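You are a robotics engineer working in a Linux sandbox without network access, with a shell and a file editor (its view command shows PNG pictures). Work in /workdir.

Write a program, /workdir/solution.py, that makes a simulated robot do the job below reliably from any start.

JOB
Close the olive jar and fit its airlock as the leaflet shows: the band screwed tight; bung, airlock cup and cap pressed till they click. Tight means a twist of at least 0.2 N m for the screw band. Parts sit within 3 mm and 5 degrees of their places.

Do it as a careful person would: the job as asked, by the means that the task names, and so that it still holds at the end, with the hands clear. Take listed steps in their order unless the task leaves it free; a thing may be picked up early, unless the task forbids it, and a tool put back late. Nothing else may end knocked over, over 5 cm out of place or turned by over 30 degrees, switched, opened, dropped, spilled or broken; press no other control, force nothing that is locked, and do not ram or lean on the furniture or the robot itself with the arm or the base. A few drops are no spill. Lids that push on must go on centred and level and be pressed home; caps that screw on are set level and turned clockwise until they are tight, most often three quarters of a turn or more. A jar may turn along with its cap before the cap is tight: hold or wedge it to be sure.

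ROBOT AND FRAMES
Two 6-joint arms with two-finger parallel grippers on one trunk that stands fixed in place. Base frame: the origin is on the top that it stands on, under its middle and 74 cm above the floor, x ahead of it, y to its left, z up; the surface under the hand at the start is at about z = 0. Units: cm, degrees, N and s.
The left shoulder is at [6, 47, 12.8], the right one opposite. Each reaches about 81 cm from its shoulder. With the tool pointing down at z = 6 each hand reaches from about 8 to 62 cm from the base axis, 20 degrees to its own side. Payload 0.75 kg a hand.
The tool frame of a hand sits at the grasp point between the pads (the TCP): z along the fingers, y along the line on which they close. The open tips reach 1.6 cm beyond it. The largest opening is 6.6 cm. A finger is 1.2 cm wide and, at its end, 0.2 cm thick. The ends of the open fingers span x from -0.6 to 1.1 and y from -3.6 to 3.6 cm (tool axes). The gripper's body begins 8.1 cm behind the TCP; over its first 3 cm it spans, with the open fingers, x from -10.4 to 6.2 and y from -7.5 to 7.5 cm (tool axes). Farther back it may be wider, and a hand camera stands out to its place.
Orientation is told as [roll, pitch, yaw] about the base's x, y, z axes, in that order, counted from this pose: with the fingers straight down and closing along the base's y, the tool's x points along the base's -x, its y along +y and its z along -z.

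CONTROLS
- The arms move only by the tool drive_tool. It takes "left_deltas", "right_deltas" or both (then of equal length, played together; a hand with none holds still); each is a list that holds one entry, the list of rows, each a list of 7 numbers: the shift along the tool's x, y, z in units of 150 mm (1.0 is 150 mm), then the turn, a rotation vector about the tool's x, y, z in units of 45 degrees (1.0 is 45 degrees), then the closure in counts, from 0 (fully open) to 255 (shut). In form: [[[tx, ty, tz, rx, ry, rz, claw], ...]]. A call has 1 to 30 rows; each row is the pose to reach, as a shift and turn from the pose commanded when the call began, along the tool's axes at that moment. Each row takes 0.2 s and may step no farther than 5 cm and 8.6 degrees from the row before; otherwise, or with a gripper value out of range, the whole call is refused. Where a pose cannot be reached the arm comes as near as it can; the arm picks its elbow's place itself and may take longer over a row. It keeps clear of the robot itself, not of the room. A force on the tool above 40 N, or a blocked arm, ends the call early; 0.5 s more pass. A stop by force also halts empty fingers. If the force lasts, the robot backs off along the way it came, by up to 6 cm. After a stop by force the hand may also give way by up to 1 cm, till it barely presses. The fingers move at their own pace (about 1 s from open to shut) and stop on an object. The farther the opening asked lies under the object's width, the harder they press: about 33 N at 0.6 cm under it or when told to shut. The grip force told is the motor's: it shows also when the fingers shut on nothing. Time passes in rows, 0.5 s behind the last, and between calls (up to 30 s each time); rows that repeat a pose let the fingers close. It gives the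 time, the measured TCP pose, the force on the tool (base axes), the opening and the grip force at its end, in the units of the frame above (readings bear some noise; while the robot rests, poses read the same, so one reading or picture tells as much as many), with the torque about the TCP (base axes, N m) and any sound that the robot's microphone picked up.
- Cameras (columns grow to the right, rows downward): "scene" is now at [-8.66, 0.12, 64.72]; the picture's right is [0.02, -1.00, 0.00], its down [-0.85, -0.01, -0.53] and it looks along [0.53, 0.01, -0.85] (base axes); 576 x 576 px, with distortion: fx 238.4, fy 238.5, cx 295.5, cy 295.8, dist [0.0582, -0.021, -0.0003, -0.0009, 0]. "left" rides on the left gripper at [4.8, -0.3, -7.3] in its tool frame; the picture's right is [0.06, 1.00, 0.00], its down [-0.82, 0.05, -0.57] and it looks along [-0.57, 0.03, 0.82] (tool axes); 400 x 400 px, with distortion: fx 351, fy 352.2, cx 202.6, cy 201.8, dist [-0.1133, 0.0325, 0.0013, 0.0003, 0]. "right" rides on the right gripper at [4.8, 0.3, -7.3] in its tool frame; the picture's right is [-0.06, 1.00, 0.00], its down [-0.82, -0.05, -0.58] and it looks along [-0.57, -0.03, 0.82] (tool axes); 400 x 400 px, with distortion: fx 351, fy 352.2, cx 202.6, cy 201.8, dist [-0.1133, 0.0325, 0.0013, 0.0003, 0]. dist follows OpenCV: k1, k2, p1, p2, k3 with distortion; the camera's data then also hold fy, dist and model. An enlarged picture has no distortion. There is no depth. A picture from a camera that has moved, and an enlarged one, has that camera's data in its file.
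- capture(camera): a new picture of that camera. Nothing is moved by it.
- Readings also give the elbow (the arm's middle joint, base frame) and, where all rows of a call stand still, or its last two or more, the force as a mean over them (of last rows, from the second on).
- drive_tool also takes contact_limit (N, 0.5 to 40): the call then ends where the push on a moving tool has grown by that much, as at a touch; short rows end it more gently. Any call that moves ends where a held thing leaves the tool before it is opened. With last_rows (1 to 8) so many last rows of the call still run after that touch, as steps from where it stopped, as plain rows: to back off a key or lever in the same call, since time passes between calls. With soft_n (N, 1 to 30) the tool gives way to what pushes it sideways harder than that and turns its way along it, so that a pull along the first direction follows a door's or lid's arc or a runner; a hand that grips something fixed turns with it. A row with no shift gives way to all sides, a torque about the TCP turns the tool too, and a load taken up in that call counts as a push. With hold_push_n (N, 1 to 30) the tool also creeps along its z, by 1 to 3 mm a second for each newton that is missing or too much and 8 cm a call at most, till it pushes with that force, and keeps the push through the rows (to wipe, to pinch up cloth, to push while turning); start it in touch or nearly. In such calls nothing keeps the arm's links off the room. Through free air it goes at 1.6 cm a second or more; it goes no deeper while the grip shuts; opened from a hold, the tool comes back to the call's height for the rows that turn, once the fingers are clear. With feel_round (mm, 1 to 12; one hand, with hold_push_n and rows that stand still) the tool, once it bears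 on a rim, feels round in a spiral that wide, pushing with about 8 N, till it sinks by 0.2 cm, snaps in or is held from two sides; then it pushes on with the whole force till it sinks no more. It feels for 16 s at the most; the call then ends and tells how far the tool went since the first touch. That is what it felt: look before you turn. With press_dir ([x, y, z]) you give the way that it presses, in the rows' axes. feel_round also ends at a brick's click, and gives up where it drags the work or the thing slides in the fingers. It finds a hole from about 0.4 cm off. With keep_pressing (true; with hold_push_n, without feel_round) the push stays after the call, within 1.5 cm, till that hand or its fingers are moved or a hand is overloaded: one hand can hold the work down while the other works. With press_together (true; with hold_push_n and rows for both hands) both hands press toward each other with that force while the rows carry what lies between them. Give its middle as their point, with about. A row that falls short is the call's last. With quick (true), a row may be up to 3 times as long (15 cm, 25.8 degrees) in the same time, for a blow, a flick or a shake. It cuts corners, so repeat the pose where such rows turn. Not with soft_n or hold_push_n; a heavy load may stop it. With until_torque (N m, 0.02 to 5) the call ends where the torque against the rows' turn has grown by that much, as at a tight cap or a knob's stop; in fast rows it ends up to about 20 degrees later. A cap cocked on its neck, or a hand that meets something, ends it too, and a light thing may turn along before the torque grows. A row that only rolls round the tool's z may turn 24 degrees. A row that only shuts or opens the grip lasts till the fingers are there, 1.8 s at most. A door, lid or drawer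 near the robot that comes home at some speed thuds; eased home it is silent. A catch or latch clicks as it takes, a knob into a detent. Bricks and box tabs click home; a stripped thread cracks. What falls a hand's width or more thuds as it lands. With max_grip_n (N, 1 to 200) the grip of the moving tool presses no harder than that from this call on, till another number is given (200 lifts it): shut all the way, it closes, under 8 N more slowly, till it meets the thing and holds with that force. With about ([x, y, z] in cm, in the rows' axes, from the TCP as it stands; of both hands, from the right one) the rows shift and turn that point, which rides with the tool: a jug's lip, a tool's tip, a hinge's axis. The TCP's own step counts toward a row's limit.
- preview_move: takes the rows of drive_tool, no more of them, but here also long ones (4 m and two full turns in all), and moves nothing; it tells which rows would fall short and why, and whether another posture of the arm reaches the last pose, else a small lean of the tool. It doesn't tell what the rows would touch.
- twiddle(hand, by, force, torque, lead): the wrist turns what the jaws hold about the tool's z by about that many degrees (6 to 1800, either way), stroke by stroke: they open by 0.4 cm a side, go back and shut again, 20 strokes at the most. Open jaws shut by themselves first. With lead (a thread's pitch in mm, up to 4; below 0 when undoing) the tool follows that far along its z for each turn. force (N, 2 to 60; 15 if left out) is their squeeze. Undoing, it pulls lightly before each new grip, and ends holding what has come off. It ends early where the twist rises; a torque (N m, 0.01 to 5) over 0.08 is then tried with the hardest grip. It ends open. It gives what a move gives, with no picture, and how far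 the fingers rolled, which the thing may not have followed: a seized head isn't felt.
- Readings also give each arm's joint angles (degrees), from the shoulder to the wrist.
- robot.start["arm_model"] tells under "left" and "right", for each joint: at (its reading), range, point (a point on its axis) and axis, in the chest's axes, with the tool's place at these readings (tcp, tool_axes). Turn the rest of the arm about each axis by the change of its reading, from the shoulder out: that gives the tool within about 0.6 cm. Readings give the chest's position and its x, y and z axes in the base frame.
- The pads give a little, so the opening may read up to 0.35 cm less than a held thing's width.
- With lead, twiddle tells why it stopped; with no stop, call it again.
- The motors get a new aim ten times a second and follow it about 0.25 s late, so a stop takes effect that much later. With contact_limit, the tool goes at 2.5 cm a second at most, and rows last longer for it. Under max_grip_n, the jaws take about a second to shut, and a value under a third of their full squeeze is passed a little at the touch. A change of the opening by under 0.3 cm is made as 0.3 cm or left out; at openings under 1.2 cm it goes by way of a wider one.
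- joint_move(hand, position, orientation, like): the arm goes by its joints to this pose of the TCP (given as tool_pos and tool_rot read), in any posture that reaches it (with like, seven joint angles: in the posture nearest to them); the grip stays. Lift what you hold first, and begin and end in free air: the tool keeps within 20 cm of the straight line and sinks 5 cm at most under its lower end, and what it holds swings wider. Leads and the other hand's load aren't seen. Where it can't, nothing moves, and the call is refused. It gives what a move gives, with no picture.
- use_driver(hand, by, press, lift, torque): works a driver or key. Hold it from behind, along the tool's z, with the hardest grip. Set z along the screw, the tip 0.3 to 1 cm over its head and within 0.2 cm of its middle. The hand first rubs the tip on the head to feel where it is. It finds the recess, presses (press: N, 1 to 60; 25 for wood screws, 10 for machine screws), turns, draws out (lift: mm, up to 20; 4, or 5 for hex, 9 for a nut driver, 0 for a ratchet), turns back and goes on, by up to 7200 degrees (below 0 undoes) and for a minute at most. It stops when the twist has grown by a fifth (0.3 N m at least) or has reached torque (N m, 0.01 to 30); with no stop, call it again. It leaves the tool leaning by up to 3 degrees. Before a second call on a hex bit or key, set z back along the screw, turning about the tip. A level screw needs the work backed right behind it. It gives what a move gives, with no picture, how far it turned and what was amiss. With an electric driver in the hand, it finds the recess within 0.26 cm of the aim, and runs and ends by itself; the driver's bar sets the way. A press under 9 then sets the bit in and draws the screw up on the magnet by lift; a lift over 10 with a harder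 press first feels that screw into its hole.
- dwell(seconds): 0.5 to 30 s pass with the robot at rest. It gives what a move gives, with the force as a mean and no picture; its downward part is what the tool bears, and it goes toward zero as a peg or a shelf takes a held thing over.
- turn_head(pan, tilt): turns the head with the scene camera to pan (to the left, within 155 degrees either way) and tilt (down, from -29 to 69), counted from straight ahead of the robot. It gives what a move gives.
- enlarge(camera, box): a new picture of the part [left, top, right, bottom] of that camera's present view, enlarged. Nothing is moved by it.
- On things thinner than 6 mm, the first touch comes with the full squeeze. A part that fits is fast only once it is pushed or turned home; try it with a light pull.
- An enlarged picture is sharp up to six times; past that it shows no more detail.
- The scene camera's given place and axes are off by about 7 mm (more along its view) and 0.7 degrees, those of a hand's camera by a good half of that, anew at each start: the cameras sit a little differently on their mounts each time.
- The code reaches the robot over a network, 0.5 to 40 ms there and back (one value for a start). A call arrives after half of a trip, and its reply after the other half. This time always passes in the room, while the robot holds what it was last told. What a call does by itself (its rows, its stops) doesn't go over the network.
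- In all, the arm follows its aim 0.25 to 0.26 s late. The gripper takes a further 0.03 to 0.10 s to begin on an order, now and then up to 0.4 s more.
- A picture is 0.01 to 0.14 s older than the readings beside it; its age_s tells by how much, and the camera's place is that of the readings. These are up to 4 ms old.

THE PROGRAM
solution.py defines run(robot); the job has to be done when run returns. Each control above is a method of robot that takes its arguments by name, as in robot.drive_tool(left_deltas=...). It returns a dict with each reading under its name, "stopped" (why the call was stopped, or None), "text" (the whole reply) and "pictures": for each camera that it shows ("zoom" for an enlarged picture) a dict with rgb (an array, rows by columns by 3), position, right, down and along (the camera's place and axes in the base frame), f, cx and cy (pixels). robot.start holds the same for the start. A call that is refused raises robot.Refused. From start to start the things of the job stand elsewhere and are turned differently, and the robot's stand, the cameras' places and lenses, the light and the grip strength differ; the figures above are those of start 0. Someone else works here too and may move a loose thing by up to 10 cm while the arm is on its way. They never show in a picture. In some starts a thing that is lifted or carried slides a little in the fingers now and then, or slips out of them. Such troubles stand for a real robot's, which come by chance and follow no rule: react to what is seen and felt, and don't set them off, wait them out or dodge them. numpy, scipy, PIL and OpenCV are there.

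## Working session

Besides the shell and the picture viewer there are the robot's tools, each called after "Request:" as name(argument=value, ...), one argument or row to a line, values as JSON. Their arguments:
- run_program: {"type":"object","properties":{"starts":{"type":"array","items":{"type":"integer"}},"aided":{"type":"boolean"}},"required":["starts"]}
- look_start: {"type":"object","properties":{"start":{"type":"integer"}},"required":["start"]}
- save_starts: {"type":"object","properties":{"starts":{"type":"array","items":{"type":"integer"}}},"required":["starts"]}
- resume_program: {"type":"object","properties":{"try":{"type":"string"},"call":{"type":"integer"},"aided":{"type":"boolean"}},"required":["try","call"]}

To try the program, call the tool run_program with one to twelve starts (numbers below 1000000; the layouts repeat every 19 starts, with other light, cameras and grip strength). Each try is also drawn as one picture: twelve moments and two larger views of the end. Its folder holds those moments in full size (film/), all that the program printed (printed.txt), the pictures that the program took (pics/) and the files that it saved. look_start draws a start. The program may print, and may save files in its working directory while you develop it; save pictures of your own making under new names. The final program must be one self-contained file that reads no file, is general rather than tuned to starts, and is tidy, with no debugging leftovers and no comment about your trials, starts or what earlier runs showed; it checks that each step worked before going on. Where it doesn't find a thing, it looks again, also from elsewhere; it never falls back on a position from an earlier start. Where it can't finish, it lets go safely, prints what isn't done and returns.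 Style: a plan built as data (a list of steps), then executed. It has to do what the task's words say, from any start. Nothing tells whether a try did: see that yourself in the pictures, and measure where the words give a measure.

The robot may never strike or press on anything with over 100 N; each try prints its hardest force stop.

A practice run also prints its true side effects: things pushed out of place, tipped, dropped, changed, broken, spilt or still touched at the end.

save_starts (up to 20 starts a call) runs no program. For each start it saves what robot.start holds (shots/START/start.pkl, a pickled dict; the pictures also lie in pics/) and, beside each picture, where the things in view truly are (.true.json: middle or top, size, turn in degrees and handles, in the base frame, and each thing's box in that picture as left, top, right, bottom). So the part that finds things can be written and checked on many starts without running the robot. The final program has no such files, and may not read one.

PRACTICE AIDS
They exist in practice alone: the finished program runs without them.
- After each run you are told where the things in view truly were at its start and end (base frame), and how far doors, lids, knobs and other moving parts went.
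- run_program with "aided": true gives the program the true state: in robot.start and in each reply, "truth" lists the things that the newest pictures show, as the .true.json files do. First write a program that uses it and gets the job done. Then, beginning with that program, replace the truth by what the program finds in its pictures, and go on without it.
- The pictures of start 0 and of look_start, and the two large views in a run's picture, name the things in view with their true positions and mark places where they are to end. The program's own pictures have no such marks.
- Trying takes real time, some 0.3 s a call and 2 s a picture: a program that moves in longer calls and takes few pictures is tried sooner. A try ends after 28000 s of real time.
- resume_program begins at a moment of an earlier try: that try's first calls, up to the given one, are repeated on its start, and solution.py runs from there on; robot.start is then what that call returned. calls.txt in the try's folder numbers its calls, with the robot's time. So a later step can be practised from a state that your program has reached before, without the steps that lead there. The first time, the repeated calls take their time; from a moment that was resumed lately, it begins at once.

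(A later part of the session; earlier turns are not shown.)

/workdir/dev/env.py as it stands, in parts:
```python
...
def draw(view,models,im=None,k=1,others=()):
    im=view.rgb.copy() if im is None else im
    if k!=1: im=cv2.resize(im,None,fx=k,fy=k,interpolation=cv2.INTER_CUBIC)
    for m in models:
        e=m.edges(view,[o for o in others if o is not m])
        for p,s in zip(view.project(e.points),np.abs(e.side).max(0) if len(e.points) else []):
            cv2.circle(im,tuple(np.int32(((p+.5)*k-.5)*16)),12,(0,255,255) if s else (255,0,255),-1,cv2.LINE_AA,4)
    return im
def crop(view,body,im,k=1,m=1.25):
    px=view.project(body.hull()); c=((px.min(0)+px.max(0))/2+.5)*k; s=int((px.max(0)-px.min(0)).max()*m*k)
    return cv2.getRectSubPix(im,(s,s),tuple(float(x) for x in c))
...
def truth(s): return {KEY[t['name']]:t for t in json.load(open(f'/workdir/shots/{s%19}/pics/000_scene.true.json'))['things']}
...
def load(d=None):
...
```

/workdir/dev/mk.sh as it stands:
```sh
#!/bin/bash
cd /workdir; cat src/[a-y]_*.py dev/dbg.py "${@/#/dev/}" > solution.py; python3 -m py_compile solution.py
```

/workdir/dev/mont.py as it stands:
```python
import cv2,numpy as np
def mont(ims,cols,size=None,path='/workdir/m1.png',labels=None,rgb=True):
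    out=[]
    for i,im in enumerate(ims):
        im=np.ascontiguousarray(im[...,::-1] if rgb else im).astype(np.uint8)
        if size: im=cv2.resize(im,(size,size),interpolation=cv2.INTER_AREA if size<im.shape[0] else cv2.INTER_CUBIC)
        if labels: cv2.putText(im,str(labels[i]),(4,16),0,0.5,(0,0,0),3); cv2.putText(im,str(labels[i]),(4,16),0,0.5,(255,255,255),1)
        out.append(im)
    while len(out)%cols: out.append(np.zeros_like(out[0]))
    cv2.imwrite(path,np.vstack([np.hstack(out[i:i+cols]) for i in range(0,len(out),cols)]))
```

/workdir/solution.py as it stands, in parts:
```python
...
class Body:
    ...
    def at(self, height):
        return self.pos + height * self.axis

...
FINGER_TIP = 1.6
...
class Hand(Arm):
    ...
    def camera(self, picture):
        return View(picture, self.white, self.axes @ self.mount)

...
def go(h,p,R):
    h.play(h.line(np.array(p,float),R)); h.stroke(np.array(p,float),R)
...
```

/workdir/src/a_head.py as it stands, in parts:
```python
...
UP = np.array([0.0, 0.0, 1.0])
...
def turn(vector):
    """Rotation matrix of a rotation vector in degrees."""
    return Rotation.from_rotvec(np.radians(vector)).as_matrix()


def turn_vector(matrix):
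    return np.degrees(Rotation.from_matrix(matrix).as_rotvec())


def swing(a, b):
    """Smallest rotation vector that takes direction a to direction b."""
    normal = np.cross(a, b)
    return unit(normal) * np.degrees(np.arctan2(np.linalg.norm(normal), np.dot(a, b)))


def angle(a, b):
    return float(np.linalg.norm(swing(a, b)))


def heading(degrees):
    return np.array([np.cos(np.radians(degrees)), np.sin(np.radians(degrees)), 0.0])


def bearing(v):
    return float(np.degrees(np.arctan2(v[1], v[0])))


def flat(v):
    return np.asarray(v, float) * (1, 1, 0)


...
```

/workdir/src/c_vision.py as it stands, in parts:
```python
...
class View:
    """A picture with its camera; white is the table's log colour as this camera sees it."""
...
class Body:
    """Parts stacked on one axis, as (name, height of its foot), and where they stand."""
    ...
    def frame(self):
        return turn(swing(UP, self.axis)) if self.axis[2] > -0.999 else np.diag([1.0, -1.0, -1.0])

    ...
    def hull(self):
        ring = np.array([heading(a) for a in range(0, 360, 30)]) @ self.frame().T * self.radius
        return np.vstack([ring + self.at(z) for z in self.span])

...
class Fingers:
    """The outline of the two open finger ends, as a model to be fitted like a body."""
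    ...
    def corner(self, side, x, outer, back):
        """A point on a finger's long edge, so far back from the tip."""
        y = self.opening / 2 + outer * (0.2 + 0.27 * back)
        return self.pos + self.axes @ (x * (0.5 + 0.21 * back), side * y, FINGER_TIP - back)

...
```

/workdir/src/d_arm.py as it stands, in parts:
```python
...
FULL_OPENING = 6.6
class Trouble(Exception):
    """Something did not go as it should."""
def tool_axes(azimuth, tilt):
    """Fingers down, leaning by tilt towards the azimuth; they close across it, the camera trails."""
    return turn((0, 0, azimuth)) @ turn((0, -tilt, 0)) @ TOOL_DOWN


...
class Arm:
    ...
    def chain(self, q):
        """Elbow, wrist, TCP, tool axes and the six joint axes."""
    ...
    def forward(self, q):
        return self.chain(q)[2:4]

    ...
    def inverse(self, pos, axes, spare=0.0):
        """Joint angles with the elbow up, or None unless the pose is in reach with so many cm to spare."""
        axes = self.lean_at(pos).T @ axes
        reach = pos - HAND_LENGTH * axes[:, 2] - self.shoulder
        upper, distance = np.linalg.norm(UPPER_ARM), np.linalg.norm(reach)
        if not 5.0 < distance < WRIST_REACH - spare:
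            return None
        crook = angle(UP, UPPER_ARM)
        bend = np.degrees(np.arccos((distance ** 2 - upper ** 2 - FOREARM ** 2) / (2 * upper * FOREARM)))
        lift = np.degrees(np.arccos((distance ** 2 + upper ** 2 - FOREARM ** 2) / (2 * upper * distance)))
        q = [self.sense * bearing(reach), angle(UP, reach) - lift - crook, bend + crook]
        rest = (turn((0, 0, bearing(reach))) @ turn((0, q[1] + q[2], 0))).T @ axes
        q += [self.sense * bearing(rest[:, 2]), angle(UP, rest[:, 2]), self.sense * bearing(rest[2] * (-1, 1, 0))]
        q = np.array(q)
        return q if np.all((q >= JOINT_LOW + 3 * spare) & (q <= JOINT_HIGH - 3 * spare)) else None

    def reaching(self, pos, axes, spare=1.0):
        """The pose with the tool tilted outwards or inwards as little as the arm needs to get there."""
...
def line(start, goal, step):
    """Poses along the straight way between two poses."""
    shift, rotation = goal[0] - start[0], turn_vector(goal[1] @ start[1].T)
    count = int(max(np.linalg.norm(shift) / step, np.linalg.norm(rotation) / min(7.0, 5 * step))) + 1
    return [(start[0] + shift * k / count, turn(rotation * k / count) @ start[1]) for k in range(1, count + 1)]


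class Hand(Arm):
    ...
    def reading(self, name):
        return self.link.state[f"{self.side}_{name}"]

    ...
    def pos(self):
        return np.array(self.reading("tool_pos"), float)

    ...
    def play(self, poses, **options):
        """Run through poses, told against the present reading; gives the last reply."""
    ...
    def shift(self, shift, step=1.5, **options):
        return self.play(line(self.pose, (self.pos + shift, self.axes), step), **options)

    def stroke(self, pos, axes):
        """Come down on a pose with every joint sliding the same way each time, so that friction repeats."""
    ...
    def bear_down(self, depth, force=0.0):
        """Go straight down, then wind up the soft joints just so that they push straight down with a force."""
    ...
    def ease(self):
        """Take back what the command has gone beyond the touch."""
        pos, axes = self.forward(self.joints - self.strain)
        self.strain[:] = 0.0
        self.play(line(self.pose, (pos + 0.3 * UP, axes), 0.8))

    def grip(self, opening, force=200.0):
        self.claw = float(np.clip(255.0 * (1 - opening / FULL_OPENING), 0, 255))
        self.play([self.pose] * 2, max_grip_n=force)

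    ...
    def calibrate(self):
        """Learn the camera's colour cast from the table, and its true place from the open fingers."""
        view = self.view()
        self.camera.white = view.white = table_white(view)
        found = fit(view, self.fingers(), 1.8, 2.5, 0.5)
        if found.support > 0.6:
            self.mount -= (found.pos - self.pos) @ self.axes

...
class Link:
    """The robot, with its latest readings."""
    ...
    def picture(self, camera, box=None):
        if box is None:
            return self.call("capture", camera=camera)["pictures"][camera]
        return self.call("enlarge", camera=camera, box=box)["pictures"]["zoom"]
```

```bash
cd /workdir; sed -i 's/^JOINT_LOW = .*/JOINT_LOW = np.array([-173.0, -102.0, 20.0, -173.0, 5.0, -173.0])/; s/^JOINT_HIGH = .*/JOINT_HIGH = np.array([173.0, 68.0, 172.0, 173.0, 124.0, 173.0])/; s/JOINT_LOW + 3 \* spare/JOINT_LOW + 5 * spare/; s/JOINT_HIGH - 3 \* spare/JOINT_HIGH - 5 * spare/' src/d_arm.py
cat > src/e_room.py <<'EOF'

# ---------------------------------------------------------------- the room

def block(*spans):
    """Points that fill a box."""
    lines = [np.linspace(low, high, int((high - low) / 3.0) + 2) for low, high in spans]
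    return np.stack(np.meshgrid(*lines), -1).reshape(-1, 3)


GRIPPER_BODY = np.vstack([block((-3.5, 3.5), (-7.5, 7.5), (-13.5, -8.1)), block((-10.4, -4), (-2.5, 2.5), (-13, -8.1)),
                          block((3, 6.4), (-1.6, 1.6), (-11, -6.5)), block((-3, 3), (-3.5, 3.5), (-23, -15))])
SAFE = 2.2


class Room:
    """What stands on the table; obstacles are upright columns, as rows of x, y, radius and top."""

    def __init__(self, hands):
        self.things, self.fixtures, self.stack_top = {}, np.zeros((0, 4)), 16.5
        self.robot = np.array([(0, 0, 6, 3), (0, 0, 2.8, 70)]
                              + [(*hand.shoulder[:2], *size) for hand in hands for size in ((10, 2), (5.5, 18))])

    def columns(self, without=None):
        rows = []
        for name, body in self.things.items():
            if name == without:
                continue
            if name == "jar":
                rows += [(*body.pos[:2], *size) for size in ((5.75, 12.5), (4.6, 14.2), (3.0, self.stack_top))]
            else:
                low, high = body.span
                top = high - low if abs(body.axis[2]) > 0.7 else 2 * body.radius
                rows += [(*body.at(z)[:2], body.radius, top) for z in (low + 0.5, (low + high) / 2, high - 0.5)]
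        return np.vstack([self.robot, self.fixtures, np.reshape(rows, (-1, 4))])

    def gaps(self, points, without=None):
        """The distance from each point to the nearest obstacle."""
        columns = self.columns(without)
        aside = np.linalg.norm(points[:, None, :2] - columns[:, :2], axis=2) - columns[:, 2]
        above = points[:, 2:] - columns[:, 3]
        return np.where((aside > 0) & (above > 0), np.hypot(aside, above), np.maximum(aside, above)).min(1)

    def clearance(self, hand, pose, opening=FULL_OPENING, target=None, load=None):
        """How freely the arm stands at a pose, SAFE being just enough; the fingers may touch the target."""
        q = hand.inverse(*pose)
        if q is None:
            return -np.inf
        elbow, wrist = hand.chain(q)[:2]
        body = pose[0] + GRIPPER_BODY @ pose[1].T
        fingers = Fingers(*pose, opening)
        ends = [fingers.corner(side, x, 1, back) for side in (1, -1) for x in (1, -1) for back in (0, 1.5, 3, 5, 7)]
        if load is not None:
            ends += list(pose[0] + load.hull() @ pose[1].T)
        return min(self.gaps(body).min(), body[:, 2].min() + 0.8, self.gaps(np.array(ends), target).min() + 1.5,
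                   self.gaps(np.linspace(elbow, wrist, 8)).min() - 3.5)

    def route(self, hand, goal):
        """A free way for the hand: up, over by its joints, and down."""
        best, most = None, -np.inf
        for level in (8.0, 14.0, 20.0, 26.0, 31.0, 36.0):
            ends = [hand.reaching(pos + max(level - pos[2], 0.0) * UP, axes) for pos, axes in (hand.pose, goal)]
            first, last = (hand.inverse(*end) for end in ends)
            if first is None or last is None:
                continue
            corners = [hand.forward(q) for q in np.linspace(first, last, int(np.abs(last - first).max() / 2) + 2)]
            over = thinned(corners)
            poses = line(hand.pose, ends[0], 3.0) + over + line(ends[1], goal, 3.0)
            free = min(self.clearance(hand, pose, hand.opening, load=hand.load) + (1.5 if k in (0, 2) else 0.0)
                       for k, leg in enumerate((line(hand.pose, ends[0], 3.0)[1:], over, line(ends[1], goal, 3.0)))
                       for pose in leg)
            if free > most + 0.3:
                best, most = poses, free
            if most > SAFE + 1.8:
                break
        if most < 1.5:
            raise Trouble(f"there is no free way for the {hand.side} arm")
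        return best


def thinned(poses):
    """As few of the poses as the robot's longest step allows."""
    kept = [poses[0]]
    for pose, following in zip(poses[1:], poses[2:]):
        if np.linalg.norm(following[0] - kept[-1][0]) > 4.2 or np.linalg.norm(turn_vector(following[1] @ kept[-1][1].T)) > 8:
            kept.append(pose)
    return kept[1:] + poses[-1:]

EOF
cat > src/g_plan.py <<'EOF'

# ---------------------------------------------------------------- the plan

@dataclass(frozen=True)
class Part:
    """How a part is held and where it belongs; heights count from its foot, seat from the jar's."""
    seat: float
    entry: float
    sits_on: tuple
    pinch: float
    width: float
    force: float
    aside: float = 0.0
    bite: float = 0.4
    pitches: tuple = (0, 5, 10, 15, 20, 25, 30)

    def pose(self, body, axes, clear=0.0):
        """The TCP's pose for holding the body, raised by clear."""
        pinch = body.at(self.pinch) + self.aside * axes[:, 1]
        return pinch - (FINGER_TIP - self.bite) * axes[:, 2] + clear * UP, axes


PARTS = {
    "weight": Part(12.85, 16.5, ("jar",), 1.9, 1.8, 15.0),
    "seal": Part(15.9, 16.5, ("jar",), 0.75, 0.7, 8.0, aside=2.24),
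    "lid": Part(16.1, 16.7, ("seal",), 1.65, 2.58, 12.0),
    "band": Part(15.27, 18.3, ("seal", "lid"), 0.85, 6.0, 15.0),
    "bung": Part(17.1, 18.3, ("lid", "band"), 1.9, 2.8, 6.0),
    "cup": Part(17.9, 19.7, ("band", "bung"), 3.2, 3.6, 12.0, bite=0.8, pitches=(55, 60)),
    "float": Part(19.9, 24.9, ("bung", "cup"), 3.1, 2.2, 8.0),
    "cap": Part(23.9, 24.9, ("bung", "cup"), 0.8, 4.18, 8.0),
}

PLAN = [("put", "weight"), ("put", "seal"), ("put", "lid"), ("put", "band"), ("screw", "band"),
        ("put", "bung"), ("press", "bung"), ("put", "cup"), ("press", "cup"), ("put", "float"),
        ("put", "cap"), ("press", "cap")]

EOF
cat > src/h_job.py <<'EOF'

# ---------------------------------------------------------------- the job

def spread(points, reach):
    return np.vstack([points + step for step in np.vstack([np.eye(3), -np.eye(3)]) * reach])


class Job:
    def __init__(self, robot):
        self.link = Link(robot)
        self.hands = self.link.hands
        self.room = Room(self.hands)

    # -- choosing hands and grasps

    def grasp(self, hand, name, body, pitch, rise, target):
        """The best tool axes for holding the part at a pitch where the body is, or None."""
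        part, best, most = PARTS[name], None, -np.inf
        upright = body.axis[2] > 0.7
        first = bearing(body.pos - hand.shoulder) if upright else bearing(body.axis)
        for azimuth in first + np.arange(-180, 180, 15):
            axes = body.frame() @ tool_axes(azimuth, pitch)
            poses = [part.pose(body, axes, clear) for clear in (0.0, rise / 2, rise)]
            joints = [hand.inverse(*pose, spare=1.0) for pose in poses]
            if abs(axes[2, 1]) > 0.05 or any(q is None for q in joints):
                continue
            free = min(self.room.clearance(hand, pose, min(part.width + 2.2, FULL_OPENING), target) for pose in poses)
            merit = min(free, 4.0) - 0.005 * abs(joints[0][5]) - 0.02 * abs(joints[0][3])
            if free > SAFE and merit > most:
                best, most = axes, merit
        return best

    def seat(self, name):
        return Body(((name, 0.0),), self.room.things["jar"].at(PARTS[name].seat))

    def ways_to_seat(self, name):
        """Hands, pitches and tool axes with which the part can be set in its place, the best first."""
        part, seat = PARTS[name], self.seat(name)
        for pitch in part.pitches:
            for hand in sorted(self.hands, key=lambda h: np.linalg.norm(h.shoulder - seat.pos)):
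                axes = self.grasp(hand, name, seat, pitch, part.entry - part.seat + 2.5, "jar")
                if axes is not None:
                    yield hand, pitch, axes

    def way_to_take(self, hand, name, body, pitch):
        return self.grasp(hand, name, body, pitch, 5.0, name)

    # -- single moves

    def travel(self, hand, goal):
        for other in self.hands:
            if other is not hand:
                self.park(other)
        hand.play(self.room.route(hand, hand.reaching(*goal)))

    def park(self, hand):
        home = hand.shoulder * (1, 1, 0) + (22.0, 4.0 * hand.sense, 32.0)
        if np.linalg.norm(hand.pos - home) > 4.0:
            hand.play(self.room.route(hand, (home, tool_axes(bearing(home - hand.shoulder), 0))))

    def sight(self, hand, body, reach, lean):
        """Measure a body that stands near where it is expected, and what the hand holds, in one picture."""
        held = [hand.held] if hand.load else []
        view = hand.view(np.vstack([spread(body.hull(), 0.8 * reach + 0.2)] + [spread(h.hull(), 0.5) for h in held]))
        if held:
            hand.held = held[0] = self.confirm(fit(view, held[0], 0.7, 0.5, 3.0))
        return hand.level(self.confirm(fit(view, body, reach, 0.8 * reach, lean, held)))

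    @staticmethod
    def confirm(body):
        if body.support < 0.4:
            raise Trouble(f"the {body.parts[-1][0]} is not where it was expected")
        return body

    def take(self, hand, name, axes):
        part, body = PARTS[name], self.room.things[name]
        relative = body.frame().T @ axes
        rise = body.hull()[:, 2].max() - body.at(part.pinch)[2] + part.bite + 0.7
        hand.claw = 255.0 * max(1 - (part.width + 2.2) / FULL_OPENING, 0.0)
        self.travel(hand, part.pose(body, axes, rise + 5.0))
        for reach, lean in ((2.5, 3.0), (1.0, 1.5), (0.6, 1.0), (0.6, 1.0), (0.6, 1.0)):
            body = self.sight(hand, body, reach, lean)
            if body.axis[2] < 0.7:
                axes = turn((0, 0, bearing(body.axis) - bearing(self.room.things[name].axis))) @ axes
            self.room.things[name] = body
            goal = part.pose(body, axes)
            if reach < 2 and np.linalg.norm(flat(goal[0] - hand.pos)) < 0.13 and np.linalg.norm(turn_vector(axes @ hand.axes.T)) < 2:
                break
            hand.stroke(*part.pose(body, axes, rise))
        hand.shift(goal[0] + 0.15 * UP - hand.pos, 0.6)
        hand.held = body
        hand.grip(0.0, part.force)
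        del self.room.things[name]
        hand.shift(4.0 * UP)
        hand.held = self.confirm(fit(hand.view(spread(hand.held.hull(), 0.9)), hand.held, 1.0, 0.8, 4.0))

    def carrying(self, hand, foot, axes):
        """The pose near the given axes that stands the held part upright on a point."""
        axes = turn(swing(axes @ hand.load.axis, UP)) @ axes
        return foot - axes @ hand.load.pos, axes

    def stack(self, name):
        jar = self.room.things["jar"]
        return Body(tuple((n, PARTS[n].seat if n in PARTS else 0.0) for n in PARTS[name].sits_on), jar.pos)

    def align(self, hand, name, axes):
        """Bring the held part right over its seat; gives how far down it has to go."""
        part, stack = PARTS[name], self.stack(name)
        self.travel(hand, self.carrying(hand, stack.at(part.entry + 6.0), axes))
        for gap, reach, lean in ((3.0, 2.5, 2.0), (1.2, 0.8, 1.0), *[(1.2, 0.4, 0.5)] * 4):
            stack = self.sight(hand, stack, reach, lean)
            self.room.things["jar"].pos = stack.pos
            miss = np.linalg.norm(flat(stack.pos - hand.held.pos))
            if reach < 0.5 and miss < 0.08 and angle(hand.held.axis, UP) < 2.5:
                break
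            hand.stroke(*hand.reaching(*self.carrying(hand, stack.at(part.entry + gap), axes), spare=0.5))
        return hand.held.pos[2] - stack.at(part.seat)[2]

    def let_go(self, hand, name, by):
        hand.load = None
        hand.grip(min(hand.opening + by, FULL_OPENING))

    # -- the steps

    def fetch(self, name):
        """Take the part with a grasp that can seat it; gives the hand and its axes at the seat."""
        for hand, pitch, seat_axes in self.ways_to_seat(name):
            axes = self.way_to_take(hand, name, self.room.things[name], pitch)
            if axes is not None:
                self.take(hand, name, axes)
                return hand, seat_axes
        raise Trouble(f"no grasp can seat the {name}")
EOF
cat > dev/dbg.py <<'EOF'

import pickle, sys, time, traceback
np.set_printoptions(precision=2, suppress=True, linewidth=160)
LOG=open('log.txt','w'); SAVED=[]; CTX={'tag':'','link':None,'n':0}
def pr(*a): print(f"[{CTX['n']} {CTX['link'].state['t'] if CTX['link'] else 0:.0f}]",*a,file=LOG,flush=True)
KEY={'olive jar':'jar','stoneware weight':'weight','rubber seal':'seal','lid with a hole':'lid','airlock float':'float','screw band':'band','rubber bung':'bung','airlock cup':'cup','airlock cap':'cap','airlock holder':'holder','leaflet':'leaflet'}
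def plain(v): return dict(vars(v)) if hasattr(v,'pos') else [plain(x) for x in v] if isinstance(v,(list,tuple)) and v and hasattr(v[0],'pos') else v
def keep(tag,view,**kw): SAVED.append(dict(tag=tag,n=CTX['n'],view=dict(vars(view)),**{k:plain(v) for k,v in kw.items()}))
def dump(): pickle.dump(SAVED,open('saved.pkl','wb'))
def show(h,tag=''):
    s=h.link.state
    pr(tag,'p',h.pos,'F',h.reading('contact_force'),s.get(h.side+'_mean force'),'M',h.reading('moment'),'w',h.opening,h.reading('grasp_force'))
_fit=fit
def fit(view,model,reach,depth,lean,others=()):
    out=_fit(view,model,reach,depth,lean,others); name='+'.join(n for n,_ in model.parts) if hasattr(model,'parts') else 'fingers'
    keep(name,view,guess=model,body=out,others=list(others),args=(reach,depth,lean))
    pr(f'  fit#{len(SAVED)-1}',name,'moved',out.middle-model.middle,'turn',swing(model.axis,out.axis) if hasattr(model,'parts') else '','at',out.pos,f'sup {out.support:.2f}', ('rel',others[0].pos-out.pos,swing(others[0].axis,out.axis)) if others else '')
    return out
_call=Link.call
def call(self,name,**a):
    CTX['link']=self; CTX['n']+=1
    r=_call(self,name,**a)
    if r.get('stopped'): pr('STOP',r['stopped'])
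    extra=[k for k in r if not k.startswith(('left_','right_')) and k not in('stopped','text','t','pictures','truth','chest position','chest axes','head pan, tilt')]
    if extra: pr('EXTRA',{k:r[k] for k in extra})
    if name not in('capture','enlarge'):
        lines=[l for l in r['text'].split('\n') if not l.startswith(('left_','right_','t:','chest','head')) and l.strip()]
        if lines and not r.get('stopped'): pr('TEXT',' | '.join(lines)[:400])
    return r
Link.call=call
def traced(cls,*names):
    for n in names:
        def wrap_(f,n=n):
            def g(self,*a,**k):
                pr(n,*[x.side if isinstance(x,Hand) else x for x in a if isinstance(x,(str,int,float,Hand))])
                return f(self,*a,**k)
            return g
        if hasattr(cls,n): setattr(cls,n,wrap_(getattr(cls,n)))
traced(Job,'take','align','fetch','let_go','relay','put','screw','press','survey','find','recover','set_down','check')
def from_truth(job,things):
    T={KEY[t['name']]:t for t in things}; cols=[]
    for n,t in T.items():
        c=np.array(t['centre'],float)
        if n=='leaflet':
            for a in np.arange(-21,21.1,3):
                for b in np.arange(-9,9.1,3): cols.append((*(c+a*heading(t['yaw'])+b*heading(t['yaw']+90))[:2],2,26.5*(1-abs(b)/9.65)))
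        elif n=='holder': cols+=[(c[0],c[1]+d,3.4,2.2) for d in(-1.5,1.5)]
        elif n=='cup' and t['tilt']>45: ax=heading(t['yaw']+CUPSIGN); job.room.things[n]=Body(((n,0.),),c-3.5*ax,ax)
        else: job.room.things[n]=Body(((n,0.),),flat(c))
    job.room.fixtures=np.array(cols)
CUPSIGN=0
EOF
cd dev; cat > t11.py <<'EOF'
from env import *
ims=[]
for s in (0,1,2,3,4,5):
    st=pickle.load(open(f'../shots/{s}/start.pkl','rb')); v=View(st['pictures']['scene']); t=truth(s)['cup']; c=np.array(t['centre']); ax=heading(t['yaw'])
    b=Body((('cup',0),),c-3.5*ax,ax); im=cv2.resize(v.rgb,None,fx=6,fy=6,interpolation=cv2.INTER_CUBIC)
    ims.append(crop(v,b,draw(v,[b],k=6),6,1.6))
mont(ims,6,260)
EOF
python3 t11.py
```

```text
(no output)
```

View /workdir/m1.png

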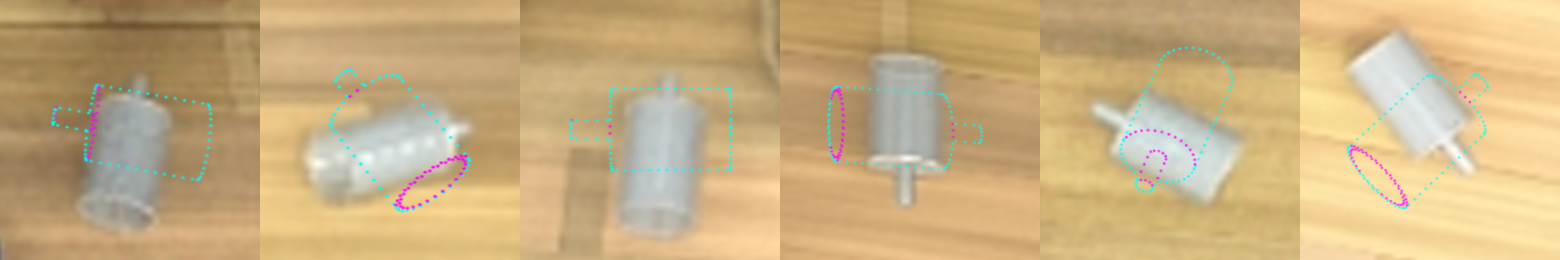

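```bash
cd /workdir; sed -i 's/^CUPSIGN=0/CUPSIGN=-90/' dev/dbg.py; cat > dev/e5.py <<'EOF'
def check(job,h,name):
    b=job.seat(name); v=h.view(spread(b.hull(),1.0)); g=fit(v,b,0.8,0.8,4); pr('CHECK',name,g.pos-b.pos,swing(UP,g.axis))
def run(robot):
    job=Job(robot); from_truth(job,robot.start['truth'])
    try:
        for h in job.hands: job.park(h); h.calibrate(); pr('mount',h.mount,h.camera.white)
        for name in ('weight','seal','lid','band'):
            h,axes=job.fetch(name); show(h,'held'); pr('load',h.load.pos,h.load.axis,'lean',h.lean)
            depth=job.align(h,name,axes); p0=h.pos; show(h,f'aligned depth {depth:.2f}')
            if name=='weight':
                h.shift(-UP*(depth+1.0),0.3,contact_limit=5)
            else: h.bear_down(depth+0.2)
            show(h,'down'); pr('went',h.pos-p0,'short',depth+(h.pos-p0)[2])
            v=h.view(spread(h.held.hull(),1.2)); fit(v,h.held,0.7,0.5,3)
            if name!='weight': h.ease(); show(h,'eased')
            job.let_go(h,name,0.6); show(h,'open'); h.shift(UP*(7 if name=='weight' else 5),1.0); h.grip(6.6); check(job,h,name)
    except Exception: pr(traceback.format_exc())
    finally: dump()
EOF
dev/mk.sh e5.py
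```

```text
(no output)
```

Request:
run_program(
  starts=[8],
  aided=true,
)

```text
start 8: the program ran to its end; ended at 136 s after 100 calls; force stops 0; side effects: none; picture: runs/008_start8/film.png
truly, at the start (base frame, cm): olive jar middle [27.6, -8.0, 8.3], turned -98.0 degrees; stoneware weight middle [12.9, 2.6, 1.3], turned 97.0 degrees; rubber seal middle [38.6, 0.1, 0.4], turned -93.0 degrees; lid with a hole middle [14.3, 29.9, 1.1], turned -12.0 degrees; airlock float middle [26.2, -34.2, 1.7], turned 27.0 degrees; screw band middle [38.4, 15.5, 0.9], turned 5.0 degrees; rubber bung middle [37.5, -32.8, 1.3], turned 27.0 degrees; airlock cup middle [45.3, -8.3, 1.8], turned 167.0 degrees; airlock cap middle [18.8, -21.5, 0.6], turned -34.0 degrees; airlock holder middle [35.5, -21.0, 1.1], turned -90.0 degrees
truly, at the end (base frame, cm): olive jar middle [27.6, -8.1, 8.3], turned -98.0 degrees; stoneware weight middle [27.5, -8.3, 14.4], turned 121.0 degrees; lid with a hole middle [27.7, -8.1, 17.3], turned -18.0 degrees; airlock float middle [26.2, -34.2, 1.7], turned 27.0 degrees; screw band middle [27.8, -8.3, 17.2], turned -29.0 degrees; rubber bung middle [37.5, -32.8, 1.3], turned 27.0 degrees; airlock cup middle [45.3, -8.3, 1.8], turned 167.0 degrees; airlock cap middle [18.8, -21.5, 0.6], turned -34.0 degrees; airlock holder middle [35.5, -21.0, 1.1], turned -90.0 degrees
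```

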